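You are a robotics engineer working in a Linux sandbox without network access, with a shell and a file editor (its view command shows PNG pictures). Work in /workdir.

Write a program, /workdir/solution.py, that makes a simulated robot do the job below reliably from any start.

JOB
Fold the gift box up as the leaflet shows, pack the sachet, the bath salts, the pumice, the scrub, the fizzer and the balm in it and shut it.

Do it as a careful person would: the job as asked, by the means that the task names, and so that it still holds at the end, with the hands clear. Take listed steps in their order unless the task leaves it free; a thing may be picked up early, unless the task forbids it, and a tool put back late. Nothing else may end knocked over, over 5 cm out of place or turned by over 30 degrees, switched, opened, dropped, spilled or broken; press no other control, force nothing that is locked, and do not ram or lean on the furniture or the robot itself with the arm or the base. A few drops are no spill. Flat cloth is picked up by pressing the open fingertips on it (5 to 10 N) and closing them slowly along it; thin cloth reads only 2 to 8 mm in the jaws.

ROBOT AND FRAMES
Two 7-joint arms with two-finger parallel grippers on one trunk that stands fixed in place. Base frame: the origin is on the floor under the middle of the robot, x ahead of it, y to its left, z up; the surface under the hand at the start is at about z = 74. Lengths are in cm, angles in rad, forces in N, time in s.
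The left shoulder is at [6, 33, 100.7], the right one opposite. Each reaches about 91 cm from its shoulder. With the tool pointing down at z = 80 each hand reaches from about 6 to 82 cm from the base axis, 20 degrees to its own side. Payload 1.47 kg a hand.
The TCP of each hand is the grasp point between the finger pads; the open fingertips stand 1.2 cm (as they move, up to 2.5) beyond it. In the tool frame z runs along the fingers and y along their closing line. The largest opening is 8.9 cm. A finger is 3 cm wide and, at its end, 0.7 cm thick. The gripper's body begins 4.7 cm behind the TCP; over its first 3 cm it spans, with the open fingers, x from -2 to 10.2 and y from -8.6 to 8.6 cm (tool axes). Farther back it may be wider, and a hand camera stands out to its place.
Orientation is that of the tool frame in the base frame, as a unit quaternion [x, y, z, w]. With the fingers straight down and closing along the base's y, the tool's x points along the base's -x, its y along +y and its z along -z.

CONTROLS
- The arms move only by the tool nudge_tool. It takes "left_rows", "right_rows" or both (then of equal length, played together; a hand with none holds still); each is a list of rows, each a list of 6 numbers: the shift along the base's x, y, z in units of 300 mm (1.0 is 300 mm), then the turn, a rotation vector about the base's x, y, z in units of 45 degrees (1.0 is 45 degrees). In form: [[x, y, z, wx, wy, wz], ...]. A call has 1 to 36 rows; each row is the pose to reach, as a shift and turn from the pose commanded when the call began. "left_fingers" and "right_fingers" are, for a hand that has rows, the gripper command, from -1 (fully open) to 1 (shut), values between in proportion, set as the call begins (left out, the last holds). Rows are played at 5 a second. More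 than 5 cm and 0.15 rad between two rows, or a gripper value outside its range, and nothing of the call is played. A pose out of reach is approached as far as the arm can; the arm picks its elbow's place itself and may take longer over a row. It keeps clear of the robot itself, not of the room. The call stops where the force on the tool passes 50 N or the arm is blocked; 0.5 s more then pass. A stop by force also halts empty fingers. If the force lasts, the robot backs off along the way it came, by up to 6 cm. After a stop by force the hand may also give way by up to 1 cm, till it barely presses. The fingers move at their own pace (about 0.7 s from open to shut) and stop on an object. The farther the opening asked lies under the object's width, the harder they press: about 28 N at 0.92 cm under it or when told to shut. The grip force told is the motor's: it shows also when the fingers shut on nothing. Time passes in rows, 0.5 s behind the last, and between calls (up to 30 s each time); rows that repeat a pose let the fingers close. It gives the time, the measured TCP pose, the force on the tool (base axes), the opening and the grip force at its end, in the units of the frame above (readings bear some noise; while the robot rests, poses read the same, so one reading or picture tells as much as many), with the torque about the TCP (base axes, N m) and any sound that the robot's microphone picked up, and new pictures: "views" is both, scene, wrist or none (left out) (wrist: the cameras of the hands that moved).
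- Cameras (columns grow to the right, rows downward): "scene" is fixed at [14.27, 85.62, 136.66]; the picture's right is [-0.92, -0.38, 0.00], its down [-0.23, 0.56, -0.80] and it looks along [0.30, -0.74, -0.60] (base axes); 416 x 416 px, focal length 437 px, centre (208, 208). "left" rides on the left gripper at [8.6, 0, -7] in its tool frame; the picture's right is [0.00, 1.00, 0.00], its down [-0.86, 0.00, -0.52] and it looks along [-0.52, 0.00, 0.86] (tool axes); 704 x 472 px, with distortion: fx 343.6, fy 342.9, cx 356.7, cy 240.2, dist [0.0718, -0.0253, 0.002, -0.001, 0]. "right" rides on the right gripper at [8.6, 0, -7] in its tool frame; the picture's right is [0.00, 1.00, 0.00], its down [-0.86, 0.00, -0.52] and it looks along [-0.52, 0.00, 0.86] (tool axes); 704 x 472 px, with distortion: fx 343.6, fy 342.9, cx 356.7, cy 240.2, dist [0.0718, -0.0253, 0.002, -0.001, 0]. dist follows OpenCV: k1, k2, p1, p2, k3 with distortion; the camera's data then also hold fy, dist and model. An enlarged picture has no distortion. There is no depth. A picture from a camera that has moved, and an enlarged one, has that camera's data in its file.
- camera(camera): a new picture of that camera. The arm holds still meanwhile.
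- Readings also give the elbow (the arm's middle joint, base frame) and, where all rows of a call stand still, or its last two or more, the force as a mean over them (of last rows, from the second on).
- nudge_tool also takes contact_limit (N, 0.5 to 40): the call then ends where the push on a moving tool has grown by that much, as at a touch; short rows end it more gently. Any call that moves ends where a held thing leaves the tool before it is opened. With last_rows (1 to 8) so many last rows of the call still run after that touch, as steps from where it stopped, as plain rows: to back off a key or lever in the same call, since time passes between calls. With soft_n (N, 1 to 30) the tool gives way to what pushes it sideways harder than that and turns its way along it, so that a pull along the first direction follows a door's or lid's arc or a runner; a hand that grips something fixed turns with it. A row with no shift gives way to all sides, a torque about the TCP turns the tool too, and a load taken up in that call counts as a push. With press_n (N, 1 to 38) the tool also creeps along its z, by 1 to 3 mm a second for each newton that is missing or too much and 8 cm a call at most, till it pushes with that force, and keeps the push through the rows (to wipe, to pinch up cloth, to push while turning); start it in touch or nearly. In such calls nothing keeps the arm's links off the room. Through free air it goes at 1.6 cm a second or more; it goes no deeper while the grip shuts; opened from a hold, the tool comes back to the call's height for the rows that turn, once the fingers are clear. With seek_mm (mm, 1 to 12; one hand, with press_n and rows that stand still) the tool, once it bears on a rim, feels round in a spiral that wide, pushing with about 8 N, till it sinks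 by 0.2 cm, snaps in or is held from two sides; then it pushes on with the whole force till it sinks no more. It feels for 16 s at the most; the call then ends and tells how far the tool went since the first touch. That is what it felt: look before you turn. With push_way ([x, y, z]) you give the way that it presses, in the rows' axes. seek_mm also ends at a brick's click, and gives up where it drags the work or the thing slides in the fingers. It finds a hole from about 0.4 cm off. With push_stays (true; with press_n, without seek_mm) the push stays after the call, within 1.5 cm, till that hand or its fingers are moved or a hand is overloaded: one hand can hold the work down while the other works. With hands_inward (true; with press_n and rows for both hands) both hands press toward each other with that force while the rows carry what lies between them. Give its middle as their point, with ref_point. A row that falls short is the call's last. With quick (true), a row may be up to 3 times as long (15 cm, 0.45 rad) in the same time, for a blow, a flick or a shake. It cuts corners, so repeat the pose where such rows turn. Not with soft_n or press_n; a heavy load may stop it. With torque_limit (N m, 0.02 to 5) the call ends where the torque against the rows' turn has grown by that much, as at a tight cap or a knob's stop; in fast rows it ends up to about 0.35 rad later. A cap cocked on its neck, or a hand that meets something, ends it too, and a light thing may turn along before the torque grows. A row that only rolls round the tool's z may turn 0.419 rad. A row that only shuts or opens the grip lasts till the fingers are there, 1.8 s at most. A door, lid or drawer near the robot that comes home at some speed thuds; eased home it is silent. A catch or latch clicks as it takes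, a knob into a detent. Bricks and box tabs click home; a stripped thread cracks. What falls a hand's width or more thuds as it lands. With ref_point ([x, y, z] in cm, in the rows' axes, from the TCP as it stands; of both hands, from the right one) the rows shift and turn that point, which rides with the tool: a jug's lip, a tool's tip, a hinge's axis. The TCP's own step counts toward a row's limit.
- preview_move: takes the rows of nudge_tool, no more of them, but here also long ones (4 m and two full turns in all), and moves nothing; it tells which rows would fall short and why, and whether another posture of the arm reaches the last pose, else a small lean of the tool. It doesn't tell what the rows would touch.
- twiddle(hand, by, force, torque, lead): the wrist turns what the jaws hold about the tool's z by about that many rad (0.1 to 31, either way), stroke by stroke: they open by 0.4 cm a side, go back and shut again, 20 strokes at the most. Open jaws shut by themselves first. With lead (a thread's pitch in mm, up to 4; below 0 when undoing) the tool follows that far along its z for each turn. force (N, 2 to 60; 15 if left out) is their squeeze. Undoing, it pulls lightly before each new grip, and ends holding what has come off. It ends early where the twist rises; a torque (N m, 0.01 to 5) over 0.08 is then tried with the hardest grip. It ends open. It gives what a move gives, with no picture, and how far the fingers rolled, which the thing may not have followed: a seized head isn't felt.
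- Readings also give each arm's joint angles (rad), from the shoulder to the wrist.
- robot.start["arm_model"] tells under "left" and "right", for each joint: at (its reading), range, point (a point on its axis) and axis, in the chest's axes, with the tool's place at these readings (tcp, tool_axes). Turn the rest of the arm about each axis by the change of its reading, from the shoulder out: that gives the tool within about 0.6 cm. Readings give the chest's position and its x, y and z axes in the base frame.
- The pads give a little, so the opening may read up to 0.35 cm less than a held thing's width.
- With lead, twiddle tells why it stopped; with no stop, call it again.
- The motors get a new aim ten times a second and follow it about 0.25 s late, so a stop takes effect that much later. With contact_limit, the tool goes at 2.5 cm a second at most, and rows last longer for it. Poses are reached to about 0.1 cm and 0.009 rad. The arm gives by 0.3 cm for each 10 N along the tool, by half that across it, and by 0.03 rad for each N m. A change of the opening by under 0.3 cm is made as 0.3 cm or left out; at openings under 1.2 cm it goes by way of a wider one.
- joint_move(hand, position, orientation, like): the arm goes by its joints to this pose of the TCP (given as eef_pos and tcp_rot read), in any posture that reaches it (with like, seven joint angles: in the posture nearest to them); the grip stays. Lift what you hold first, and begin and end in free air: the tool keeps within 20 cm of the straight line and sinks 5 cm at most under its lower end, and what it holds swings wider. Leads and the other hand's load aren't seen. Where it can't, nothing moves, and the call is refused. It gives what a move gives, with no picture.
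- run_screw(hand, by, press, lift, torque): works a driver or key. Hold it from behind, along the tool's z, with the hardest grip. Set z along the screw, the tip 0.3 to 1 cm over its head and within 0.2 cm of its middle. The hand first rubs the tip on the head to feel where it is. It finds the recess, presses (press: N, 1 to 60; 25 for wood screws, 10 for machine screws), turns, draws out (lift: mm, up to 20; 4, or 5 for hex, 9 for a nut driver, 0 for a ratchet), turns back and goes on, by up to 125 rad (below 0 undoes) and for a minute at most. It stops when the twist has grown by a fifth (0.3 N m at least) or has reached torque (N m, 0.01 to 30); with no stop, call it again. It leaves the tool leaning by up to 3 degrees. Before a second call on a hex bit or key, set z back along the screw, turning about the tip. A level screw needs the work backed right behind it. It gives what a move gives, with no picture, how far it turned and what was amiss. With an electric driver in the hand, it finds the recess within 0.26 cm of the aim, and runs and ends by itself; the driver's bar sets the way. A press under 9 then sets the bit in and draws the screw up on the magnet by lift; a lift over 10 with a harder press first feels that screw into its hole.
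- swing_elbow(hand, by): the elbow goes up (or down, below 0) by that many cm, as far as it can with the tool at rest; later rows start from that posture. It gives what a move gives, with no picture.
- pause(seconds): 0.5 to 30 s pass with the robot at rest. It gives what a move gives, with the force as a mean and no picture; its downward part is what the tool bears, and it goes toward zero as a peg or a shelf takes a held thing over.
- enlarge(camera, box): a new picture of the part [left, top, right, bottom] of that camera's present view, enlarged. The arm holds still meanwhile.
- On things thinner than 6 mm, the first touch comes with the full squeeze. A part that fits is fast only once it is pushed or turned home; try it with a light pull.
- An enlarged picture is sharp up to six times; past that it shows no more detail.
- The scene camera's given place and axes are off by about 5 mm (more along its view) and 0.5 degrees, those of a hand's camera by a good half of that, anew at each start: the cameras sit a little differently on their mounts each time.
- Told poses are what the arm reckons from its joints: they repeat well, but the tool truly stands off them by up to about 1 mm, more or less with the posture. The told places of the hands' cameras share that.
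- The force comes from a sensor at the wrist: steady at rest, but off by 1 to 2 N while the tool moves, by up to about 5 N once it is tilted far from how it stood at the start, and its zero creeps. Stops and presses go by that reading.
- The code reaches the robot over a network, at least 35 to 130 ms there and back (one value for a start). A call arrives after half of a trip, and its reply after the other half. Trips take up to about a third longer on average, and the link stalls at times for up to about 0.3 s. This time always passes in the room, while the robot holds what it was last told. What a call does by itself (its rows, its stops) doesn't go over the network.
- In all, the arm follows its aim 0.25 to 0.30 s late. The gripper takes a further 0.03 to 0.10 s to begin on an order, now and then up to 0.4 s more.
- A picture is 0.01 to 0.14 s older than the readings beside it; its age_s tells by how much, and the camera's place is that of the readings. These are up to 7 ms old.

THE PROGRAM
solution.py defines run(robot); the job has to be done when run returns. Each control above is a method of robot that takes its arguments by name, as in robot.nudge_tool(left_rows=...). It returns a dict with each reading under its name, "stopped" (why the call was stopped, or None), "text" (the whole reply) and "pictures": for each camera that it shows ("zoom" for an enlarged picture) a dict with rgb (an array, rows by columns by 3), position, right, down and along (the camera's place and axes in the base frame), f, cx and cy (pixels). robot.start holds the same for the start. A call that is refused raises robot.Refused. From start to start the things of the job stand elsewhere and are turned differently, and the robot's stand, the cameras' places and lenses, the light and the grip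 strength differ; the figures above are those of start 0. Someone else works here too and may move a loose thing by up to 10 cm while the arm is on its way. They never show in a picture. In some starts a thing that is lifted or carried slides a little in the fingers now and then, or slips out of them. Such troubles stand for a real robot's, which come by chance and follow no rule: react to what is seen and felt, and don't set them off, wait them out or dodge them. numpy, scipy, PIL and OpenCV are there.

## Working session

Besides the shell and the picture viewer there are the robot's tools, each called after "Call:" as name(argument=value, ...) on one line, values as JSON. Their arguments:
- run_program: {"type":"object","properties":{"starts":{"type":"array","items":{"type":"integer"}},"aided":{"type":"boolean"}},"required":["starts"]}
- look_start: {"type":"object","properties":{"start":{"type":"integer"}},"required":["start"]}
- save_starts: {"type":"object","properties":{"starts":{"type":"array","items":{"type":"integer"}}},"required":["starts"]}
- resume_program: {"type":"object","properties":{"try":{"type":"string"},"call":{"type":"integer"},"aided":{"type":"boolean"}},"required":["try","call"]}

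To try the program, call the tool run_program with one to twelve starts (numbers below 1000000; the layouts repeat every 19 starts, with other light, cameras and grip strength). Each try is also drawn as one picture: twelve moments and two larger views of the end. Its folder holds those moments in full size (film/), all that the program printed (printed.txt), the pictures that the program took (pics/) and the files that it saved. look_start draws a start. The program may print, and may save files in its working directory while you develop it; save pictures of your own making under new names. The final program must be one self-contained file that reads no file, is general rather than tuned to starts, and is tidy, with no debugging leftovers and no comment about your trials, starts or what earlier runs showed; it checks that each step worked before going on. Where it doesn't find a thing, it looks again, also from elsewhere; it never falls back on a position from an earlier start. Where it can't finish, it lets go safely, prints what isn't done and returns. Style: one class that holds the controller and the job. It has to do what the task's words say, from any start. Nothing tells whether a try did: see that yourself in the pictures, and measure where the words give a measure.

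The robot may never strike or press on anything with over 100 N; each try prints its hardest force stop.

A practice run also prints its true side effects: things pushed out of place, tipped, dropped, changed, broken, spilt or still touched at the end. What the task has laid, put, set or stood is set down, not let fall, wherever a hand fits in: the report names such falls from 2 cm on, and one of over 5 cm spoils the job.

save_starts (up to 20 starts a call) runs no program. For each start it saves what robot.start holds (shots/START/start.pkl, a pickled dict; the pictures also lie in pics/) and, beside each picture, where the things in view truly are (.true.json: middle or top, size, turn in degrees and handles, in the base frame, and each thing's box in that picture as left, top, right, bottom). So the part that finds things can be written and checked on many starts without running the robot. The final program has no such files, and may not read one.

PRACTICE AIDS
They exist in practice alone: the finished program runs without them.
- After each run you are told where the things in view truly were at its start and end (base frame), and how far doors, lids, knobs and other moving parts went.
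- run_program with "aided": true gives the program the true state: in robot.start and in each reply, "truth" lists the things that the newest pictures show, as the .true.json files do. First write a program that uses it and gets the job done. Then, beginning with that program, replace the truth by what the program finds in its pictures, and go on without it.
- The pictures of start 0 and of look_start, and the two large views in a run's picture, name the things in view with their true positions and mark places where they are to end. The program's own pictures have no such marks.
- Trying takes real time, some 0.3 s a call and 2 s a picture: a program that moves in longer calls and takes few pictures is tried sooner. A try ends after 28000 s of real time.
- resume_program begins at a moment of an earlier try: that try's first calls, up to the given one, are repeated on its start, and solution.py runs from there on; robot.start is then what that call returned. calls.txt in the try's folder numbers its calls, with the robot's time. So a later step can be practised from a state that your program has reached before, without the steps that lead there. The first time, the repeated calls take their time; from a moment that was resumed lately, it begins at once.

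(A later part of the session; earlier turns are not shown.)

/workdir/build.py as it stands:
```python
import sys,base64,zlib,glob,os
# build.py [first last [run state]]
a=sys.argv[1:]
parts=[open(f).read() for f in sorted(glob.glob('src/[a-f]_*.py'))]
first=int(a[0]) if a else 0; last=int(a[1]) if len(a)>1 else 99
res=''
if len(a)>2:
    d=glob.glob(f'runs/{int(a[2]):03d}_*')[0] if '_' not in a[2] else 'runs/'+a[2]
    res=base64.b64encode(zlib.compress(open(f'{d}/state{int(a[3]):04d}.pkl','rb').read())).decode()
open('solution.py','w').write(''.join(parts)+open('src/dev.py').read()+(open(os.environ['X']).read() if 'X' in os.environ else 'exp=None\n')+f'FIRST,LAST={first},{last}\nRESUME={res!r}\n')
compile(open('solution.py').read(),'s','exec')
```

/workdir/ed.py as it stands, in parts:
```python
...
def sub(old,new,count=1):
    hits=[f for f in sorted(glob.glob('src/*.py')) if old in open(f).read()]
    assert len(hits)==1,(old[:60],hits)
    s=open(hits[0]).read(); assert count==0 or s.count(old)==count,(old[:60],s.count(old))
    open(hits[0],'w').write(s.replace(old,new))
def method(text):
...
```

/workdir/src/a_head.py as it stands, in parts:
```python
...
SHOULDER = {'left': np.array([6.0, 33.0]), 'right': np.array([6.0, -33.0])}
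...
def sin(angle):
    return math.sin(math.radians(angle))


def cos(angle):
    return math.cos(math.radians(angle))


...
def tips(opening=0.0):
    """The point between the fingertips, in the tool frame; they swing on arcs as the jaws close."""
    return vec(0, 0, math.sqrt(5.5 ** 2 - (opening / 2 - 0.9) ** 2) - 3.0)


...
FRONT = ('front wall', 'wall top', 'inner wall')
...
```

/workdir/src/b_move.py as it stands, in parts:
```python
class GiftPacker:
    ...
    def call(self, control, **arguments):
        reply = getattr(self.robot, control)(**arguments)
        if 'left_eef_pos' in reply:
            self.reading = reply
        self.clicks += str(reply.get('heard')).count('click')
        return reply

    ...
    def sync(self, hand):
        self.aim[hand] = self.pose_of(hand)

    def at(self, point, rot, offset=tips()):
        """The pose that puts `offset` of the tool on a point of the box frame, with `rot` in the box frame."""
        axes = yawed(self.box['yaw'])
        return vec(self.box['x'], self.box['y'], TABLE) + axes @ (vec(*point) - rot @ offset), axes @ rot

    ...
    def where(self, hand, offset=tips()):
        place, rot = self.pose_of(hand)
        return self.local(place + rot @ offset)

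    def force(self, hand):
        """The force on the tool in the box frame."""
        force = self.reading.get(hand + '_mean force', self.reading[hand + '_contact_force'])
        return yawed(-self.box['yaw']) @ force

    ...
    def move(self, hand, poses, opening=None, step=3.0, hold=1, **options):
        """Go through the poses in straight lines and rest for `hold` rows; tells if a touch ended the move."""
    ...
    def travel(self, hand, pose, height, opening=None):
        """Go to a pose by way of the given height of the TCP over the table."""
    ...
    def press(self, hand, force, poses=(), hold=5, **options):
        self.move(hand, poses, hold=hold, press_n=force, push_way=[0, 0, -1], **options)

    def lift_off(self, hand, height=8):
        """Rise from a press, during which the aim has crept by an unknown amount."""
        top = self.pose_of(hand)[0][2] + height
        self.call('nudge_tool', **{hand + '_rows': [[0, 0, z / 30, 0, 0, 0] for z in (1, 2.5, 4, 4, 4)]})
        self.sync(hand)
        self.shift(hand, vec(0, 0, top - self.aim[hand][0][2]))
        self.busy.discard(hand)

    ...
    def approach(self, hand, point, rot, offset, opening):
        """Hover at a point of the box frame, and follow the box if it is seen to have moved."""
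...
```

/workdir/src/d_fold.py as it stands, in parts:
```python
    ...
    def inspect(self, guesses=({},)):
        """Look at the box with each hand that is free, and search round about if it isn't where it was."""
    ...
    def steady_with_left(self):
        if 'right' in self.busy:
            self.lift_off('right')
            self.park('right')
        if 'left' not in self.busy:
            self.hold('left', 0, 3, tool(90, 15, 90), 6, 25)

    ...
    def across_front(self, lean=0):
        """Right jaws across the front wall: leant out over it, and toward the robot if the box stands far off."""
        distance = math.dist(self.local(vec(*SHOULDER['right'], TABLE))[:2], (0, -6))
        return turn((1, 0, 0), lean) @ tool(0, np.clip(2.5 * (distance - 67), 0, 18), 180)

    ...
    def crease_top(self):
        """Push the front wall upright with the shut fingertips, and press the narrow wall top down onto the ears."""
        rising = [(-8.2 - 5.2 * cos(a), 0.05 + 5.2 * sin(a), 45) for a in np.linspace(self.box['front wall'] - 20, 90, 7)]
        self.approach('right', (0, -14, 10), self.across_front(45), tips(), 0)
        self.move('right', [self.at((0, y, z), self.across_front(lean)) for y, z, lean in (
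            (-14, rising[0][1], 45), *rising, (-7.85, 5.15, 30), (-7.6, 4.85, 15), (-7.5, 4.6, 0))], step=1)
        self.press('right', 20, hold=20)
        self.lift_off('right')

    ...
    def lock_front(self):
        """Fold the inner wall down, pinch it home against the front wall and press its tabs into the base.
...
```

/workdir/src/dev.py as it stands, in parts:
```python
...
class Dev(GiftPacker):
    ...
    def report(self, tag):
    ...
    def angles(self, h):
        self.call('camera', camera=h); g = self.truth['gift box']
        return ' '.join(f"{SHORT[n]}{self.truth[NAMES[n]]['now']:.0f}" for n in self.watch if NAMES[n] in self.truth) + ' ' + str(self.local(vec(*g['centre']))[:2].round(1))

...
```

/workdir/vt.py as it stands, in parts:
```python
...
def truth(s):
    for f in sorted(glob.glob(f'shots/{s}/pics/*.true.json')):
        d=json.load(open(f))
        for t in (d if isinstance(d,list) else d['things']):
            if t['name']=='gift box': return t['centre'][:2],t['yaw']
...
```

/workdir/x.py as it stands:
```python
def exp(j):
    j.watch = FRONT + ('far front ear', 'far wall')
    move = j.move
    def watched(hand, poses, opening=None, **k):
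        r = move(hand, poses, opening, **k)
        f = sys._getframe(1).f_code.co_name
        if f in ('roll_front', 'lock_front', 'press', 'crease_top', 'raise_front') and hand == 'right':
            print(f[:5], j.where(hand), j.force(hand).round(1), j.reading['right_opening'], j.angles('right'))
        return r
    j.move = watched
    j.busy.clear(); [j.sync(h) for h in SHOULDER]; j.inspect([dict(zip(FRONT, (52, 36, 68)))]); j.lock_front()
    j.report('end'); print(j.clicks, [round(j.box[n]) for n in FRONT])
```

Call:
resume_program(try="096_start410", call=498, aided=true)

```text
start 410: the program ran to its end; ended at 831 s after 101 calls; force stops 0; side effects: none; picture: runs/098_start410/film.png
truly, at the start (base frame, cm): gift box middle [38.5, 17.1, 74.1], turned 4.0 degrees; sachet middle [57.0, -16.2, 75.6], turned -91.0 degrees; gift box inside top [38.5, 17.2, 74.3], turned 4.0 degrees; bath salts middle [38.7, -23.1, 75.7], turned -100.0 degrees; pumice middle [48.2, -15.2, 75.5], turned -95.0 degrees; scrub middle [39.5, -14.5, 75.6], turned -103.0 degrees; fizzer middle [56.2, -24.8, 75.6], turned -95.0 degrees; balm middle [47.4, -24.0, 75.4], turned -85.0 degrees; gift box leaflet middle [65.5, 15.9, 87.3], turned -98.0 degrees; pink toiletry tray middle [47.8, -19.6, 74.6], turned -95.0 degrees; gift box right front ear middle [51.2, 7.1, 74.1], turned to -0.0 degrees (shut 90.0, open 0.0); gift box right side middle [50.5, 17.9, 74.1], turned to 0.0 degrees (shut 90.0, open 0.0); gift box front wall middle [39.2, 6.5, 74.1], turned to -0.0 degrees (shut 90.0, open 0.0); gift box wall top middle [39.4, 3.8, 74.1], turned to -0.0 degrees (shut 90.0, open 0.0); gift box inner wall middle [39.5, 1.1, 74.1], turned to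 0.0 degrees (shut 90.0, open 0.0); gift box right back ear middle [49.8, 28.4, 74.1], turned to 0.0 degrees (shut 90.0, open 0.0)
truly, at the end (base frame, cm): gift box middle [37.6, 20.3, 74.2], turned -2.0 degrees; sachet middle [57.0, -16.2, 75.6], turned -91.0 degrees; gift box inside top [37.6, 20.5, 74.3], turned -2.0 degrees; bath salts middle [38.7, -23.1, 75.7], turned -100.0 degrees; pumice middle [48.2, -15.2, 75.5], turned -95.0 degrees; scrub middle [39.5, -14.5, 75.6], turned -103.0 degrees; fizzer middle [56.2, -24.8, 75.6], turned -95.0 degrees; balm middle [47.4, -24.0, 75.4], turned -85.0 degrees; gift box wall top middle [37.1, 9.2, 78.3], turned to 36.7 degrees (shut 90.0, open 0.0); gift box inner wall middle [37.2, 11.4, 79.5], turned to 70.4 degrees (shut 90.0, open 0.0); gift box right front ear middle [44.1, 11.9, 76.7], turned to 85.2 degrees (shut 90.0, open 0.0); gift box left back ear middle [31.1, 28.6, 76.5], turned to 86.1 degrees (shut 90.0, open 0.0); gift box front wall middle [37.2, 10.7, 76.1], turned to 52.4 degrees (shut 90.0, open 0.0); gift box right back ear middle [45.0, 28.0, 76.7], turned to 85.2 degrees (shut 90.0, open 0.0); gift box back wall middle [38.1, 30.9, 74.2], turned to -0.0 degrees (shut 90.0, open 0.0); gift box left side middle [28.0, 20.7, 76.6], turned to 91.7 degrees (shut 90.0, open 0.0)
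truly, parts that move: gift box right front ear turns from 90 (shut) to 0 (open) degrees: -0 at the start, -0 to 95.8 on the way, 85.2 at the end; gift box right side turns from 90 (shut) to 0 (open) degrees: 0 at the start, 0 to 87.2 on the way, 87.2 at the end; gift box front wall turns from 90 (shut) to 0 (open) degrees: -0 at the start, -0 to 90.9 on the way, 52.4 at the end; gift box wall top turns from 90 (shut) to 0 (open) degrees: -0 at the start, -0 to 64.6 on the way, 36.7 at the end; gift box inner wall turns from 90 (shut) to 0 (open) degrees: 0 at the start, 0 to 123.8 on the way, 70.4 at the end; gift box right back ear turns from 90 (shut) to 0 (open) degrees: 0 at the start, 0 to 85.2 on the way, 85.2 at the end; gift box back wall turns from 90 (shut) to 0 (open) degrees: 0 at the start, 0 to 0 on the way, -0 at the end; gift box left back ear turns from 90 (shut) to 0 (open) degrees: 86.2 at the start, 86.1 to 86.2 on the way, 86.1 at the end
ress [ 0.09 -7.74  5.29] [ -5.1 -11.7  19.5] 0.0 fwr91 wt62 iw64 ffe95 fw87 [ 0.2 -0.1]
roll_ [  0.02 -14.17   5.69] [ 2.1 -3.3  0. ] 4.96 fwr52 wt36 iw64 ffe95 fw87 [ 0.1 -0. ]
roll_ [ 0.05 -7.42  6.29] [ 3.3 -6.1  0.7] 5.0 fwr81 wt36 iw64 ffe88 fw87 [ 0.1 -0. ]
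roll_ [-0.01 -7.24  5.6 ] [ 1.2 -5.4 -0.2] 4.44 fwr81 wt36 iw64 ffe88 fw87 [ 0.1 -0. ]
roll_ [ 0.05 -7.35  5.1 ] [ 2.1 -5.1  0.4] 3.64 fwr81 wt36 iw64 ffe88 fw87 [ 0.1 -0. ]
roll_ [ 0.07 -7.47  4.76] [ 0.4 -4.2 -0.5] 2.81 fwr82 wt36 iw66 ffe89 fw87 [ 0.2 -0. ]
roll_ [ 0.1  -7.5   4.54] [ 1.9 -3.3  2.4] 2.31 fwr84 wt40 iw77 ffe89 fw87 [ 0.2 -0. ]
roll_ [ 0.02 -7.39  4.14] [ 1.2 -2.4  3.3] 2.31 fwr85 wt43 iw84 ffe89 fw87 [ 0.2 -0. ]
roll_ [-0.   -7.28  3.74] [ 1.  -0.6  3.5] 2.31 fwr86 wt45 iw91 ffe89 fw87 [ 0.2 -0. ]
roll_ [-0.01 -7.22  2.78] [0.5 0.3 3.1] 2.31 fwr88 wt50 iw101 ffe89 fw87 [ 0.2 -0. ]
roll_ [ 0.03 -7.31  1.56] [-0.4  1.1  1.4] 2.31 fwr89 wt53 iw110 ffe90 fw87 [ 0.2 -0. ]
lock_ [ 0.02 -7.67  1.52] [-1.2 -3.6  1.7] 0.92 fwr91 wt58 iw121 ffe90 fw87 [ 0.2 -0. ]
lock_ [ 0.   -7.62  1.57] [3.3 8.7 0. ] 1.24 fwr90 wt55 iw120 ffe90 fw87 [ 0.2 -0.1]
lock_ [ 0.01 -7.75  1.55] [-1.4  0.   0.6] 0.92 fwr91 wt59 iw120 ffe90 fw87 [ 0.2 -0.1]
press [ 0.03 -7.74  1.55] [-5.8 -4.7 13.5] 0.92 fwr90 wt59 iw120 ffe90 fw87 [ 0.2 -0.1]
lock_ [ 0.03 -7.6   1.55] [-3.5  3.7 12.4] 1.28 fwr90 wt58 iw117 ffe90 fw87 [ 0.2 -0.1]
lock_ [ 0.07 -7.75  1.45] [-5.5 -4.3 12.9] 0.92 fwr90 wt60 iw119 ffe90 fw87 [ 0.2 -0.1]
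press [ 0.08 -7.74  1.44] [-10.3  -8.5  24.4] 0.92 fwr90 wt60 iw119 ffe90 fw87 [ 0.2 -0. ]
lock_ [ 0.1  -7.58  1.41] [-5.7  2.  21.9] 1.28 fwr90 wt59 iw115 ffe90 fw87 [ 0.2 -0. ]
lock_ [ 0.12 -7.74  1.3 ] [-11.   -8.4  24.6] 0.92 fwr90 wt61 iw119 ffe90 fw87 [ 0.3 -0. ]
press [ 0.18 -7.72  1.22] [-12.8 -10.7  33.2] 0.92 fwr90 wt61 iw118 ffe90 fw87 [ 0.3 -0. ]
lock_ [ 0.24 -7.55  1.03] [-6.   1.7 26.6] 1.45 fwr90 wt62 iw118 ffe90 fw87 [ 0.3 -0. ]
lock_ [ 0.25 -7.73  0.94] [-11.4  -9.2  29.4] 0.92 fwr90 wt62 iw117 ffe90 fw87 [ 0.3 -0. ]
press [ 0.27 -7.73  0.9 ] [-12.5 -11.8  34.6] 0.92 fwr90 wt63 iw117 ffe90 fw87 [ 0.3 -0. ]
lock_ [ 0.33 -7.53  0.7 ] [-5.   2.6 27.2] 1.45 fwr90 wt63 iw116 ffe90 fw87 [ 0.3 -0. ]
lock_ [ 0.35 -7.73  0.57] [-9.5 -8.3 29.5] 0.92 fwr90 wt64 iw116 ffe90 fw87 [ 0.3 -0. ]
press [ 0.37 -7.72  0.52] [-11.2 -10.2  34.9] 0.92 fwr90 wt64 iw115 ffe90 fw87 [ 0.3 -0. ]
press [ 0.37 -7.73  0.52] [ 1.2 -1.4  6. ] 0.92 fwr90 wt65 iw115 ffe90 fw87 [ 0.3 -0. ]
0 [54, 36, 68]
done 528 830.3
```

```bash
cd /workdir && python3 - <<'EOF'
from ed import *
sub("self.press('right', 20, hold=20)", "self.press('right', 35, hold=25)")
EOF
X=x.py python3 build.py 0 0 096_start410 498
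```

```text
(no output)
```

Call:
resume_program(try="096_start410", call=498, aided=true)

```text
start 410: the program ran to its end; ended at 830 s after 101 calls; force stops 0; side effects: none; picture: runs/099_start410/film.png
truly, at the start (base frame, cm): gift box middle [38.5, 17.1, 74.1], turned 4.0 degrees; sachet middle [57.0, -16.2, 75.6], turned -91.0 degrees; gift box inside top [38.5, 17.2, 74.3], turned 4.0 degrees; bath salts middle [38.7, -23.1, 75.7], turned -100.0 degrees; pumice middle [48.2, -15.2, 75.5], turned -95.0 degrees; scrub middle [39.5, -14.5, 75.6], turned -103.0 degrees; fizzer middle [56.2, -24.8, 75.6], turned -95.0 degrees; balm middle [47.4, -24.0, 75.4], turned -85.0 degrees; gift box leaflet middle [65.5, 15.9, 87.3], turned -98.0 degrees; pink toiletry tray middle [47.8, -19.6, 74.6], turned -95.0 degrees; gift box right front ear middle [51.2, 7.1, 74.1], turned to -0.0 degrees (shut 90.0, open 0.0); gift box right side middle [50.5, 17.9, 74.1], turned to 0.0 degrees (shut 90.0, open 0.0); gift box front wall middle [39.2, 6.5, 74.1], turned to -0.0 degrees (shut 90.0, open 0.0); gift box wall top middle [39.4, 3.8, 74.1], turned to -0.0 degrees (shut 90.0, open 0.0); gift box inner wall middle [39.5, 1.1, 74.1], turned to 0.0 degrees (shut 90.0, open 0.0); gift box right back ear middle [49.8, 28.4, 74.1], turned to 0.0 degrees (shut 90.0, open 0.0)
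truly, at the end (base frame, cm): gift box middle [37.7, 20.3, 74.2], turned -3.0 degrees; sachet middle [57.0, -16.2, 75.6], turned -91.0 degrees; gift box inside top [37.7, 20.5, 74.3], turned -3.0 degrees; bath salts middle [38.7, -23.1, 75.7], turned -100.0 degrees; pumice middle [48.2, -15.2, 75.5], turned -95.0 degrees; scrub middle [39.5, -14.5, 75.6], turned -103.0 degrees; fizzer middle [56.2, -24.8, 75.6], turned -95.0 degrees; balm middle [47.4, -24.0, 75.4], turned -85.0 degrees; gift box wall top middle [37.2, 9.3, 78.3], turned to 39.6 degrees (shut 90.0, open 0.0); gift box inner wall middle [37.3, 11.5, 79.4], turned to 70.1 degrees (shut 90.0, open 0.0); gift box right front ear middle [44.2, 12.0, 76.7], turned to 85.2 degrees (shut 90.0, open 0.0); gift box left back ear middle [31.1, 28.6, 76.5], turned to 86.1 degrees (shut 90.0, open 0.0); gift box front wall middle [37.2, 10.7, 76.1], turned to 52.5 degrees (shut 90.0, open 0.0); gift box right back ear middle [45.1, 28.0, 76.7], turned to 85.2 degrees (shut 90.0, open 0.0); gift box back wall middle [38.1, 30.9, 74.2], turned to 0.0 degrees (shut 90.0, open 0.0); gift box left side middle [28.1, 20.7, 76.6], turned to 91.6 degrees (shut 90.0, open 0.0)
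truly, parts that move: gift box right front ear turns from 90 (shut) to 0 (open) degrees: -0 at the start, -0 to 96.1 on the way, 85.2 at the end; gift box right side turns from 90 (shut) to 0 (open) degrees: 0 at the start, 0 to 87.2 on the way, 87.2 at the end; gift box front wall turns from 90 (shut) to 0 (open) degrees: -0 at the start, -0 to 90.9 on the way, 52.5 at the end; gift box wall top turns from 90 (shut) to 0 (open) degrees: -0 at the start, -0 to 73.1 on the way, 39.6 at the end; gift box inner wall turns from 90 (shut) to 0 (open) degrees: 0 at the start, 0 to 119.5 on the way, 70.1 at the end; gift box right back ear turns from 90 (shut) to 0 (open) degrees: 0 at the start, 0 to 85.2 on the way, 85.2 at the end; gift box left back ear turns from 90 (shut) to 0 (open) degrees: 86.2 at the start, 86.1 to 86.2 on the way, 86.1 at the end; gift box back wall turns from 90 (shut) to 0 (open) degrees: -0 at the start, -0 to 0.1 on the way, 0 at the end
 iw66 ffe96 fw87 [ 0.2 -0. ]
press [ 0.09 -7.66  5.18] [-10.4 -15.   33.6] 0.0 fwr91 wt73 iw48 ffe96 fw87 [ 0.2 -0. ]
roll_ [ -0.03 -14.14   5.7 ] [ 2.1 -3.2  0. ] 4.96 fwr52 wt40 iw58 ffe85 fw87 [0.1 0. ]
roll_ [ 0.01 -7.36  6.33] [ 2.4 -5.4  0.8] 5.0 fwr82 wt40 iw58 ffe89 fw87 [0.1 0. ]
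roll_ [ 0.06 -7.27  5.57] [ 1.  -5.6  0.1] 4.4 fwr81 wt40 iw58 ffe88 fw87 [0.1 0. ]
roll_ [ 0.05 -7.35  5.13] [ 1.7 -4.9  1.1] 3.64 fwr81 wt40 iw58 ffe88 fw87 [0.1 0. ]
roll_ [ 0.03 -7.44  4.79] [ 1.1 -4.8 -0.9] 2.87 fwr82 wt40 iw61 ffe89 fw87 [0.1 0. ]
roll_ [ 0.06 -7.47  4.57] [ 0.1 -3.6  1.7] 2.19 fwr85 wt43 iw74 ffe89 fw87 [0.1 0. ]
roll_ [ 0.08 -7.35  4.23] [ 0.5 -3.1  2.9] 2.19 fwr86 wt47 iw80 ffe89 fw87 [0.1 0. ]
roll_ [ 0.09 -7.3   3.82] [ 0.7 -0.7  3.4] 2.19 fwr86 wt49 iw87 ffe89 fw87 [0.1 0. ]
roll_ [ 0.06 -7.18  2.8 ] [1.  0.3 2.6] 2.19 fwr88 wt55 iw97 ffe89 fw87 [0.1 0. ]
roll_ [-0.   -7.36  1.61] [-0.8  1.6  1.2] 2.19 fwr89 wt58 iw106 ffe90 fw87 [0.1 0. ]
lock_ [ 0.03 -7.66  1.56] [-1.1 -3.1  0.7] 0.92 fwr90 wt60 iw119 ffe90 fw87 [0.1 0. ]
lock_ [ 0.05 -7.58  1.62] [3.1 7.9 0.1] 1.24 fwr90 wt56 iw119 ffe90 fw87 [ 0.1 -0.1]
lock_ [ 0.06 -7.74  1.61] [-1.6  0.1  0.4] 0.92 fwr90 wt60 iw120 ffe90 fw87 [ 0.2 -0.1]
press [ 0.09 -7.74  1.61] [-6.2 -4.7 13.6] 0.92 fwr90 wt60 iw120 ffe90 fw87 [ 0.2 -0.1]
lock_ [ 0.12 -7.59  1.59] [-2.5  4.4 10.4] 1.24 fwr90 wt59 iw116 ffe90 fw87 [ 0.2 -0.1]
lock_ [ 0.11 -7.7   1.52] [-5.9 -3.6 11.7] 0.92 fwr90 wt63 iw117 ffe90 fw87 [ 0.2 -0.1]
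press [ 0.13 -7.69  1.51] [-11.2  -8.5  24.4] 0.92 fwr90 wt63 iw117 ffe90 fw87 [ 0.2 -0.1]
lock_ [ 0.17 -7.57  1.46] [-5.2  1.8 22.2] 1.28 fwr90 wt62 iw113 ffe90 fw87 [ 0.2 -0.1]
lock_ [ 0.15 -7.72  1.4 ] [-8.2 -6.1 22. ] 0.92 fwr90 wt64 iw116 ffe90 fw87 [ 0.2 -0.1]
press [ 0.22 -7.7   1.27] [-12.7 -10.5  33.6] 0.92 fwr90 wt65 iw115 ffe90 fw87 [ 0.2 -0.1]
lock_ [ 0.24 -7.54  1.08] [-6.4  1.7 27.1] 1.39 fwr90 wt66 iw114 ffe90 fw87 [ 0.2 -0.1]
lock_ [ 0.28 -7.72  0.99] [-9.8 -8.  29. ] 0.92 fwr90 wt67 iw113 ffe90 fw87 [ 0.2 -0.1]
press [ 0.31 -7.71  0.94] [-11.4  -9.8  34.7] 0.92 fwr90 wt68 iw112 ffe90 fw87 [ 0.2 -0.1]
lock_ [ 0.34 -7.54  0.75] [-5.5  2.3 27.9] 1.39 fwr90 wt69 iw111 ffe90 fw87 [ 0.2 -0.1]
lock_ [ 0.36 -7.71  0.63] [-10.5  -8.8  30.6] 0.92 fwr90 wt70 iw110 ffe90 fw87 [ 0.3 -0.1]
press [ 0.39 -7.71  0.58] [-11.7 -10.5  34.8] 0.92 fwr90 wt70 iw110 ffe90 fw87 [ 0.3 -0.1]
press [ 0.39 -7.72  0.58] [1.7 0.4 5.7] 0.92 fwr90 wt70 iw110 ffe90 fw87 [ 0.3 -0.1]
0 [54, 40, 67]
done 528 830.2
```

```bash
cd /workdir && head -c 600 runs/099_start410/printed.txt; sed -n 1,40p runs/099_start410/log.txt | sed -E 's/ +/ /g; s/\[ /[/g' | sed -E 's/ \[[^]]*\]( -?[0-9.]+)?$//' | cut -c1-140; ls runs/099_start410/pics | head -30
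```

```text
creas [ 0.08 -7.84  5.37] [-2.2 -9.4 12.9] 0.0 fwr91 wt53 iw66 ffe96 fw87 [ 0.2 -0. ]
press [ 0.09 -7.66  5.18] [-10.4 -15.   33.6] 0.0 fwr91 wt73 iw48 ffe96 fw87 [ 0.2 -0. ]
roll_ [ -0.03 -14.14   5.7 ] [ 2.1 -3.2  0. ] 4.96 fwr52 wt40 iw58 ffe85 fw87 [0.1 0. ]
roll_ [ 0.01 -7.36  6.33] [ 2.4 -5.4  0.8] 5.0 fwr82 wt40 iw58 ffe89 fw87 [0.1 0. ]
roll_ [ 0.06 -7.27  5.57] [ 1.  -5.6  0.1] 4.4 fwr81 wt40 iw58 ffe88 fw87 [0.1 0. ]
roll_ [ 0.05 -7.35  5.13] [ 1.7 -4.9  1.1] 3.64 fwr81 wt40 iw58 ffe88 fw87 [0.1 0. ]
roll_ [ 0.03 -7.44  4.79] [ 1.1 -4.8 -0.9] 2.87 fwr82 wt40 iw61 ffe89 fw87 [0.1 0. ]428 t728 . move l [-1.23 11.01 20.61] [0.6 0.1 -0.2] 5.97 g0
429 t729 . move r [7.03 -18.39 18.7 ] [0.5 -1.3 -0.1] 2.19 g0
431 t729 look0 lr 441/456 37.27 20.28 -2.2 e(-0.0 -0.0 -0.2) fwr53 wt38 iw66/70 nw93 nfe88 nbe86 fw87 ffe82/85 fbe85
432 t730 . move l [-1.35 11.06 20.61] [0.5 0.1 -0.3] 5.97 g0
433 t733 . move l [0.05 2.9 11.6 ] [0.5 0. -0.1] 5.97 g0
434 t734 . move l [0. 2.95 9.62] [0.6 -0.2 -0.3] 5.97 g0
435 t734 look1 l 145/158 37.29 20.39 -2.0 e(-0.0 0.1 -0.0) fwr53 wt38/36 iw67/70 nw92 nfe88 nbe86 fw87 ffe82/85 fbe84
436 t736 . move l [-0. 2.89 0.61] [0.5 0.1 -0.2] 5.97 g0
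437 t738 . move l [0.06 2.91 0.3 ] [-1.8 -0.3 8.1] 6.09 g3
438 t740 . move l [0.17 2.89 0.2 ] [-5.5 -1.3 23.6] 6.32 g9
439 t740 . move r [6.92 -18.48 18.72] [0.5 -1.2 0.1] 2.19 g0
440 t742 . move r [-0.12 -14.04 12.39] [2.1 -3.6 0.1] 0.0 g21
441 t744 . tuck_elbow r [-0.07 -14.04 12.38] [1.8 -3.5 0.1] 0.0 g21
441 t744 SWING [2.9, -21.77, 128.1]
442 t745 . move r [-0.07 -14.04 10.07] [1.8 -3.4 0.4] 0.0 g21
443 t745 look2 r 54/103 37.27 20.29 -2.5 e(-0.1 -0.0 -0.5) fwr52 wt38/36 iw67/70 nw93 nfe88 nbe86 fw88 ffe82/85 fbe84
444 t746 . move r [-0.06 -14.01 12.35] [2. -3.4 0.4] 0.0 g22
445 t747 . move r [7.04 -18.54 18.72] [0.6 -1.3 0.2] 0.0 g20
446 t748 . move r [6.99 -18.5 18.76] [0.4 -1.1 0.2] 0.0 g20
447 t748 look3 r 155/191 37.26 20.42 -2.1 e(-0.1 0.1 -0.1) fwr53 wt39/36 iw67/70 nw93 nfe88 nbe86 fw87 ffe82/85 fbe84
448 t749 . move r [7.05 -18.51 18.76] [0.5 -1.1 0.1] 0.0 g20
449 t751 . move r [-0.06 -13.97 12.39] [2.2 -3.4 0.2] 0.0 g20
450 t752 . move r [-0.12 -14.06 10.1 ] [1.7 -3.2 0.4] 0.0 g21
451 t758 . move r [0.08 -7.84 5.37] [-2.2 -9.4 12.9] 0.0 g20
453 t763 . move r [0.09 -7.66 5.18] [-10.4 -15. 33.6] 0.0 g21
455 t765 . crease_top r [-0.09 -7.51 7.18] [0.3 -0.5 0.4] 0.0 g20
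456 t766 . move r [-0.13 -7.53 13.25] [0. -0.1 0.3] 0.0 g21
457 t767 . move r [-0.13 -7.54 13.23] [0.1 -0.1 0.3] 0.0 g21
458 t768 . move r [0. -11.76 12.63] [1.2 -2.3 0.2] 4.96 g0
459 t770 . move r [0.05 -16.01 12.3 ] [1.8 -3.2 0. ] 4.96 g0
460 t771 . move r [0.03 -16.01 12.03] [2. -3.3 0.1] 4.96 g0
461 t771 look4 r 77/127 37.46 20.39 -2.6 e(-0.1 -0.0 -0.6) fwr52 wt38 iw67/58 nw93 nfe88 nbe86 fw87 ffe82/85 fbe84
462 t773 . move r [-0.03 -14.14 5.7 ] [2.1 -3.2 0. ] 4.96 g0
464 t776 . move r [0.01 -7.36 6.33] [2.4 -5.4 0.8] 5.0 g1
466 t777 . move r [0.06 -7.27 5.57] [1. -5.6 0.1] 4.4 g1
468 t778 . move r [0.05 -7.35 5.13] [1.7 -4.9 1.1] 3.64 g1
470 t780 . move r [0.03 -7.44 4.79] [1.1 -4.8 -0.9] 2.87 g1
472 t781 . move r [0.06 -7.47 4.57] [0.1 -3.6 1.7] 2.19 g0
474 t782 . move r [0.08 -7.35 4.23] [0.5 -3.1 2.9] 2.19 g1
476 t783 . move r [0.09 -7.3 3.82] [0.7 -0.7 3.4] 2.19 g1
555_right.json
555_right.png
558_left.json
558_left.png
559_right.json
559_right.png
563_left.json
563_left.png
571_right.json
571_right.png
575_right.json
575_right.png
580_right.json
580_right.png
582_right.json
582_right.png
590_right.json
590_right.png
592_right.json
592_right.png
594_right.json
594_right.png
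596_right.json
596_right.png
598_right.json
598_right.png
600_right.json
600_right.png
602_right.json
602_right.png
```

View /workdir/runs/099_start410/pics/582_right.png

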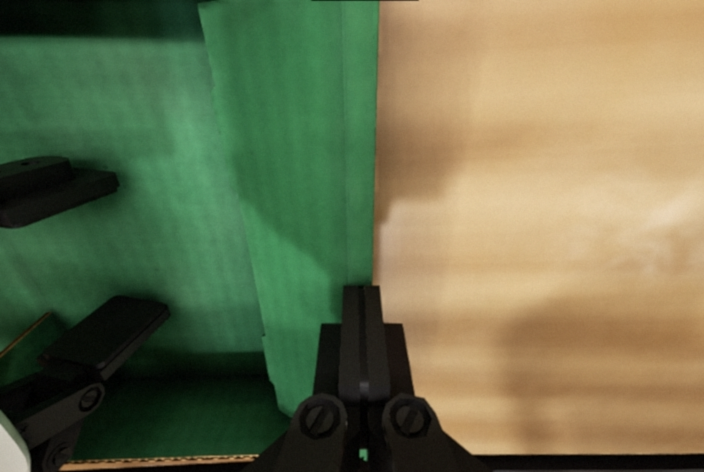

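View /workdir/runs/099_start410/pics/575_right.png

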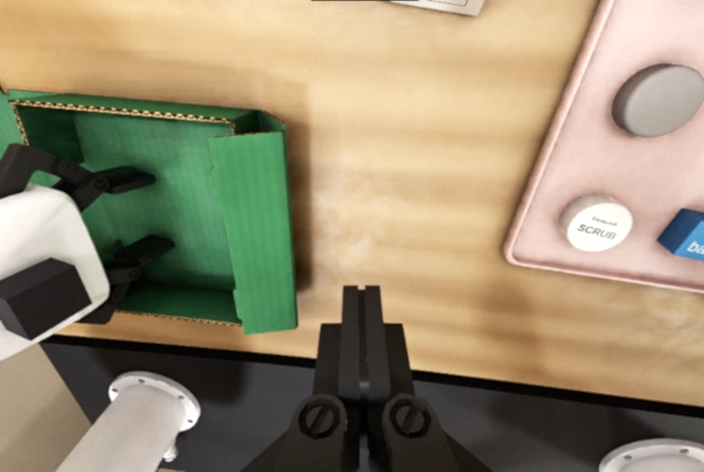

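```bash
cd /workdir && cat > x.py <<'EOF'
def exp(j):
    j.watch = FRONT + ('far front ear', 'far wall', 'near front ear', 'near wall')
    def show(tag):
        j.truth = {'gift box': j.truth['gift box']}
        j.call('camera', camera='left'); j.call('camera', camera='scene')
        print(tag, j.where('right'), j.force('right').round(1), j.reading['right_opening'], j.angles('right'), j.clicks)
    j.busy.clear(); [j.sync(h) for h in SHOULDER]; j.inspect([dict(zip(FRONT, (52, 36, 68)))])
    j.steady_with_left()
    self = j
    rising = [(-8.2 - 5.2 * cos(a), 0.05 + 5.2 * sin(a), 45) for a in np.linspace(self.box['front wall'] - 20, 90, 7)]
    self.travel('right', self.at((0, -14, 10), self.across_front(45)), 14, 0)
    go = lambda *ps: self.move('right', [self.at((0, y, z), self.across_front(lean)) for y, z, lean in ps], step=1)
    go((-14, rising[0][1], 45), *rising); show('up')
    go((-7.85, 5.15, 30)); show('30')
    go((-7.6, 4.85, 15), (-7.5, 4.6, 0)); show('0')
    self.press('right', 35, hold=15); show('press')
    self.press('right', 35, hold=30); show('press')
    self.press('right', 35, hold=30); show('press')
    self.move('right', [(self.aim['right'][0] + (0, -0.3, 0), self.aim['right'][1])], press_n=35, push_way=[0, 0, -1], hold=15); show('out')
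    self.move('right', [(self.aim['right'][0] + (0, 0.7, 0), self.aim['right'][1])], press_n=35, push_way=[0, 0, -1], hold=15); show('in')
    self.lift_off('right'); show('off')
EOF
X=x.py python3 build.py 0 0 096_start410 498
```

```text
(no output)
```

Call:
resume_program(try="096_start410", call=498, aided=true)

```text
start 410: the program ran to its end; ended at 782 s after 52 calls; force stops 0; side effects: gift box is still touched; picture: runs/100_start410/film.png
truly, at the start (base frame, cm): gift box middle [38.5, 17.1, 74.1], turned 4.0 degrees; sachet middle [57.0, -16.2, 75.6], turned -91.0 degrees; gift box inside top [38.5, 17.2, 74.3], turned 4.0 degrees; bath salts middle [38.7, -23.1, 75.7], turned -100.0 degrees; pumice middle [48.2, -15.2, 75.5], turned -95.0 degrees; scrub middle [39.5, -14.5, 75.6], turned -103.0 degrees; fizzer middle [56.2, -24.8, 75.6], turned -95.0 degrees; balm middle [47.4, -24.0, 75.4], turned -85.0 degrees; gift box leaflet middle [65.5, 15.9, 87.3], turned -98.0 degrees; pink toiletry tray middle [47.8, -19.6, 74.6], turned -95.0 degrees; gift box right front ear middle [51.2, 7.1, 74.1], turned to -0.0 degrees (shut 90.0, open 0.0); gift box right side middle [50.5, 17.9, 74.1], turned to 0.0 degrees (shut 90.0, open 0.0); gift box front wall middle [39.2, 6.5, 74.1], turned to -0.0 degrees (shut 90.0, open 0.0); gift box wall top middle [39.4, 3.8, 74.1], turned to -0.0 degrees (shut 90.0, open 0.0); gift box inner wall middle [39.5, 1.1, 74.1], turned to 0.0 degrees (shut 90.0, open 0.0); gift box right back ear middle [49.8, 28.4, 74.1], turned to 0.0 degrees (shut 90.0, open 0.0)
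truly, at the end (base frame, cm): gift box middle [37.5, 20.4, 74.1], turned -2.0 degrees; sachet middle [57.0, -16.2, 75.6], turned -91.0 degrees; gift box inside top [37.5, 20.5, 74.3], turned -2.0 degrees; bath salts middle [38.7, -23.1, 75.7], turned -100.0 degrees; pumice middle [48.2, -15.2, 75.5], turned -95.0 degrees; scrub middle [39.5, -14.5, 75.6], turned -103.0 degrees; fizzer middle [56.2, -24.8, 75.6], turned -95.0 degrees; balm middle [47.4, -24.0, 75.4], turned -85.0 degrees; gift box back wall middle [37.9, 30.9, 74.2], turned to 0.0 degrees (shut 90.0, open 0.0); gift box left back ear middle [30.9, 28.6, 76.5], turned to 86.2 degrees (shut 90.0, open 0.0); gift box right back ear middle [44.9, 28.2, 76.7], turned to 85.2 degrees (shut 90.0, open 0.0); gift box inner wall middle [37.2, 11.8, 79.3], turned to 55.4 degrees (shut 90.0, open 0.0); gift box left side middle [27.9, 20.7, 76.6], turned to 91.3 degrees (shut 90.0, open 0.0); gift box right side middle [47.3, 20.0, 76.6], turned to 87.2 degrees (shut 90.0, open 0.0); gift box wall top middle [37.2, 9.4, 78.3], turned to 55.9 degrees (shut 90.0, open 0.0); gift box front wall middle [37.2, 10.7, 76.1], turned to 52.5 degrees (shut 90.0, open 0.0)
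truly, parts that move: gift box right front ear turns from 90 (shut) to 0 (open) degrees: -0 at the start, -0 to 95.4 on the way, 93 at the end; gift box right side turns from 90 (shut) to 0 (open) degrees: 0 at the start, 0 to 90.3 on the way, 87.2 at the end; gift box front wall turns from 90 (shut) to 0 (open) degrees: -0 at the start, -0 to 90.9 on the way, 52.5 at the end; gift box wall top turns from 90 (shut) to 0 (open) degrees: -0 at the start, -0 to 96.8 on the way, 55.9 at the end; gift box inner wall turns from 90 (shut) to 0 (open) degrees: 0 at the start, 0 to 70.1 on the way, 55.4 at the end; gift box right back ear turns from 90 (shut) to 0 (open) degrees: 0 at the start, 0 to 85.2 on the way, 85.2 at the end; gift box left back ear turns from 90 (shut) to 0 (open) degrees: 86.2 at the start, 86.2 to 86.2 on the way, 86.2 at the end; gift box back wall turns from 90 (shut) to 0 (open) degrees: -0 at the start, -0 to 0.1 on the way, 0 at the end
up [-0.07 -8.24  5.37] [ 1.6 -5.2  2. ] 0.0 fwr88 wt36 iw70 ffe89 nfe90 [ 0.1 -0.1] 0
30 [-0.   -8.11  5.35] [ 0.8 -7.4  2.1] 0.0 fwr91 wt39 iw70 ffe91 nfe90 [ 0.1 -0.1] 0
0 [ 0.07 -7.9   5.33] [ -5.3 -11.4  14.8] 0.0 fwr91 wt54 iw68 ffe95 nfe96 [ 0.2 -0.1] 0
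press [ 0.11 -7.8   5.2 ] [-10.4 -14.9  32.9] 0.0 fwr91 wt72 iw52 ffe95 nfe100 [ 0.2 -0.1] 0
press [ 0.15 -7.7   5.07] [ -9.9 -13.9  34.8] 0.0 fwr91 wt89 iw54 fw89 nw92 [ 0.2 -0.1] 0
press [ 0.17 -7.68  5.05] [ -9.4 -12.4  35. ] 0.0 fwr91 wt91 iw54 fw90 nw91 [0.2 0. ] 0
out [ 0.18 -7.68  5.05] [-7.9 -8.8 35. ] 0.0 fwr91 wt92 iw55 fw90 nw91 [0.2 0. ] 0
in [ 0.36 -7.31  4.99] [ -6.9 -13.4  34.8] 0.0 fwr91 wt97 iw55 fw90 nw91 [0.2 0. ] 0
off [-0.06 -7.14 12.98] [ 0.3 -0.2  0.3] 0.0 fwr52 wt56 iw55 fw87 nw91 [0.2 0. ] 0
done 479 782.0
```

```bash
cd /workdir && python3 - <<'EOF'
from ed import *
method('''
    def crease_top(self):
        """Push the front wall upright with the shut fingertips, and press the narrow wall top down onto the ears."""
        def pose(y, z, lean):
            return self.at((0, y, z), self.across_front(lean))

        first = self.box['front wall'] - 20
        self.approach('right', (0, -14, 10), self.across_front(45), tips(), 0)
        self.move('right', [pose(-14, 5.2 * sin(first), 45)]
                  + [pose(-8.2 - 5.2 * cos(a), 0.05 + 5.2 * sin(a), 45) for a in np.linspace(first, 90, 7)]
                  + [pose(-7.85, 5.15, 30), pose(-7.6, 4.85, 15), pose(-7.5, 4.6, 0)], step=1)
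        for y in (-7.5, -7.5, -7.15):
            self.press('right', 35, [pose(y, 4.6, 0)], hold=30)
        self.lift_off('right')
''')
EOF
cat > x.py <<'EOF'
def exp(j):
    j.watch = FRONT + ('far front ear', 'near front ear')
    move = j.move
    def watched(hand, poses, opening=None, **k):
        r = move(hand, poses, opening, **k)
        f = sys._getframe(1).f_code.co_name
        if f in ('roll_front', 'lock_front', 'press', 'crease_top', 'raise_front') and hand == 'right':
            print(f[:5], j.where(hand)[1:], j.force(hand).round(), j.reading['right_opening'], j.angles('right').split('[')[0])
        return r
    j.move = watched
    j.busy.clear(); [j.sync(h) for h in SHOULDER]; j.inspect([dict(zip(FRONT, (52, 36, 68)))]); j.lock_front()
    j.report('end'); print(j.clicks, [round(j.box[n]) for n in FRONT])
EOF
X=x.py python3 build.py 0 0 096_start410 498
```

```text
(no output)
```

Call:
resume_program(try="096_start410", call=498, aided=true)

```text
start 410: the program ran to its end; ended at 841 s after 98 calls; force stops 0; side effects: none; picture: runs/101_start410/film.png
truly, at the start (base frame, cm): gift box middle [38.5, 17.1, 74.1], turned 4.0 degrees; sachet middle [57.0, -16.2, 75.6], turned -91.0 degrees; gift box inside top [38.5, 17.2, 74.3], turned 4.0 degrees; bath salts middle [38.7, -23.1, 75.7], turned -100.0 degrees; pumice middle [48.2, -15.2, 75.5], turned -95.0 degrees; scrub middle [39.5, -14.5, 75.6], turned -103.0 degrees; fizzer middle [56.2, -24.8, 75.6], turned -95.0 degrees; balm middle [47.4, -24.0, 75.4], turned -85.0 degrees; gift box leaflet middle [65.5, 15.9, 87.3], turned -98.0 degrees; pink toiletry tray middle [47.8, -19.6, 74.6], turned -95.0 degrees; gift box right front ear middle [51.2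, 7.1, 74.1], turned to -0.0 degrees (shut 90.0, open 0.0); gift box right side middle [50.5, 17.9, 74.1], turned to 0.0 degrees (shut 90.0, open 0.0); gift box front wall middle [39.2, 6.5, 74.1], turned to -0.0 degrees (shut 90.0, open 0.0); gift box wall top middle [39.4, 3.8, 74.1], turned to -0.0 degrees (shut 90.0, open 0.0); gift box inner wall middle [39.5, 1.1, 74.1], turned to 0.0 degrees (shut 90.0, open 0.0); gift box right back ear middle [49.8, 28.4, 74.1], turned to 0.0 degrees (shut 90.0, open 0.0)
truly, at the end (base frame, cm): gift box middle [37.6, 20.3, 74.1], turned -2.0 degrees; sachet middle [57.0, -16.2, 75.6], turned -91.0 degrees; gift box inside top [37.6, 20.4, 74.3], turned -2.0 degrees; bath salts middle [38.7, -23.1, 75.7], turned -100.0 degrees; pumice middle [48.2, -15.2, 75.5], turned -95.0 degrees; scrub middle [39.5, -14.5, 75.6], turned -103.0 degrees; fizzer middle [56.2, -24.8, 75.6], turned -95.0 degrees; balm middle [47.4, -24.0, 75.4], turned -85.0 degrees; gift box wall top middle [37.3, 12.4, 79.0], turned to 79.6 degrees (shut 90.0, open 0.0); gift box left back ear middle [31.1, 28.6, 76.5], turned to 86.1 degrees (shut 90.0, open 0.0); gift box right front ear middle [44.1, 12.1, 76.6], turned to 89.6 degrees (shut 90.0, open 0.0); gift box front wall middle [37.3, 12.1, 76.6], turned to 89.5 degrees (shut 90.0, open 0.0); gift box right back ear middle [45.0, 28.0, 76.6], turned to 85.2 degrees (shut 90.0, open 0.0); gift box inner wall middle [37.3, 12.8, 76.7], turned to 99.4 degrees (shut 90.0, open 0.0); gift box back wall middle [38.1, 30.8, 74.1], turned to 0.0 degrees (shut 90.0, open 0.0); gift box left side middle [28.1, 20.7, 76.6], turned to 91.4 degrees (shut 90.0, open 0.0)
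truly, parts that move: gift box right front ear turns from 90 (shut) to 0 (open) degrees: -0 at the start, -0 to 96 on the way, 89.6 at the end; gift box right side turns from 90 (shut) to 0 (open) degrees: 0 at the start, 0 to 88.9 on the way, 88.9 at the end; gift box front wall turns from 90 (shut) to 0 (open) degrees: -0 at the start, -0 to 90.8 on the way, 89.5 at the end; gift box wall top turns from 90 (shut) to 0 (open) degrees: -0 at the start, -0 to 97 on the way, 79.6 at the end; gift box inner wall turns from 90 (shut) to 0 (open) degrees: 0 at the start, 0 to 110.7 on the way, 99.4 at the end; gift box right back ear turns from 90 (shut) to 0 (open) degrees: 0 at the start, 0 to 85.2 on the way, 85.2 at the end; gift box left back ear turns from 90 (shut) to 0 (open) degrees: 86.2 at the start, 86.1 to 86.2 on the way, 86.1 at the end; gift box back wall turns from 90 (shut) to 0 (open) degrees: -0 at the start, -0 to 0.1 on the way, 0 at the end
creas [-7.83  5.35] [ -4. -12.  14.] 0.0 fwr91 wt53 iw66 ffe96 nfe97 
press [-7.64  5.11] [-11. -15.  34.] 0.0 fwr91 wt85 iw52 ffe93 nfe96 
press [-7.61  5.07] [ -9. -14.  35.] 0.0 fwr91 wt92 iw54 ffe93 nfe94 
press [-7.24  5.  ] [ -7. -14.  35.] 0.0 fwr91 wt97 iw55 ffe92 nfe93 
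roll_ [-14.15   5.68] [ 2. -3. -0.] 4.96 fwr53 wt56 iw55 ffe85 nfe89 
roll_ [-7.34  6.35] [ 3. -6.  1.] 5.0 fwr83 wt56 iw56 ffe89 nfe89 
roll_ [-7.25  5.57] [ 1. -6.  1.] 4.4 fwr83 wt56 iw56 ffe89 nfe89 
roll_ [-7.33  5.11] [ 1. -6. -0.] 3.64 fwr83 wt56 iw56 ffe89 nfe89 
roll_ [-7.53  4.79] [ 1. -4. -1.] 2.81 fwr83 wt56 iw56 ffe89 nfe89 
roll_ [-7.53  4.48] [ 1. -4.  1.] 2.31 fwr85 wt56 iw59 ffe89 nfe89 
roll_ [-7.35  4.18] [ 0. -3.  2.] 2.31 fwr86 wt58 iw68 ffe89 nfe90 
roll_ [-7.29  3.69] [ 0. -1.  2.] 2.31 fwr87 wt60 iw76 ffe89 nfe90 
roll_ [-7.28  2.64] [0. 0. 1.] 2.31 fwr88 wt68 iw85 ffe89 nfe90 
roll_ [-7.34  1.6 ] [1. 1. 1.] 2.31 fwr88 wt70 iw91 ffe89 nfe90 
lock_ [-7.75  1.57] [-1. -7.  3.] 0.92 fwr90 wt69 iw111 ffe90 nfe90 
lock_ [-7.66  1.64] [4. 6. 0.] 1.24 fwr90 wt65 iw110 ffe90 nfe90 
lock_ [-7.78  1.57] [ 0. -2.  0.] 0.92 fwr90 wt72 iw108 ffe90 nfe90 
press [-7.77  1.57] [-4. -7. 14.] 0.92 fwr90 wt72 iw108 ffe90 nfe90 
lock_ [-7.65  1.55] [-1.  3. 11.] 1.24 fwr90 wt72 iw107 ffe90 nfe90 
lock_ [-7.78  1.45] [-5. -6. 13.] 0.95 fwr90 wt79 iw101 ffe90 nfe90 
press [-7.78  1.45] [ -9. -10.  24.] 0.92 fwr90 wt79 iw101 ffe90 nfe90 
lock_ [-7.63  1.38] [-5.  0. 21.] 1.33 fwr90 wt80 iw99 ffe90 nfe90 
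lock_ [-7.76  1.29] [-8. -9. 22.] 0.95 fwr90 wt81 iw100 ffe90 nfe90 
press [-7.77  1.29] [-0. -4.  4.] 0.95 fwr90 wt81 iw100 ffe90 nfe90 
2 [90, 85, 95]
done 525 841.0
```

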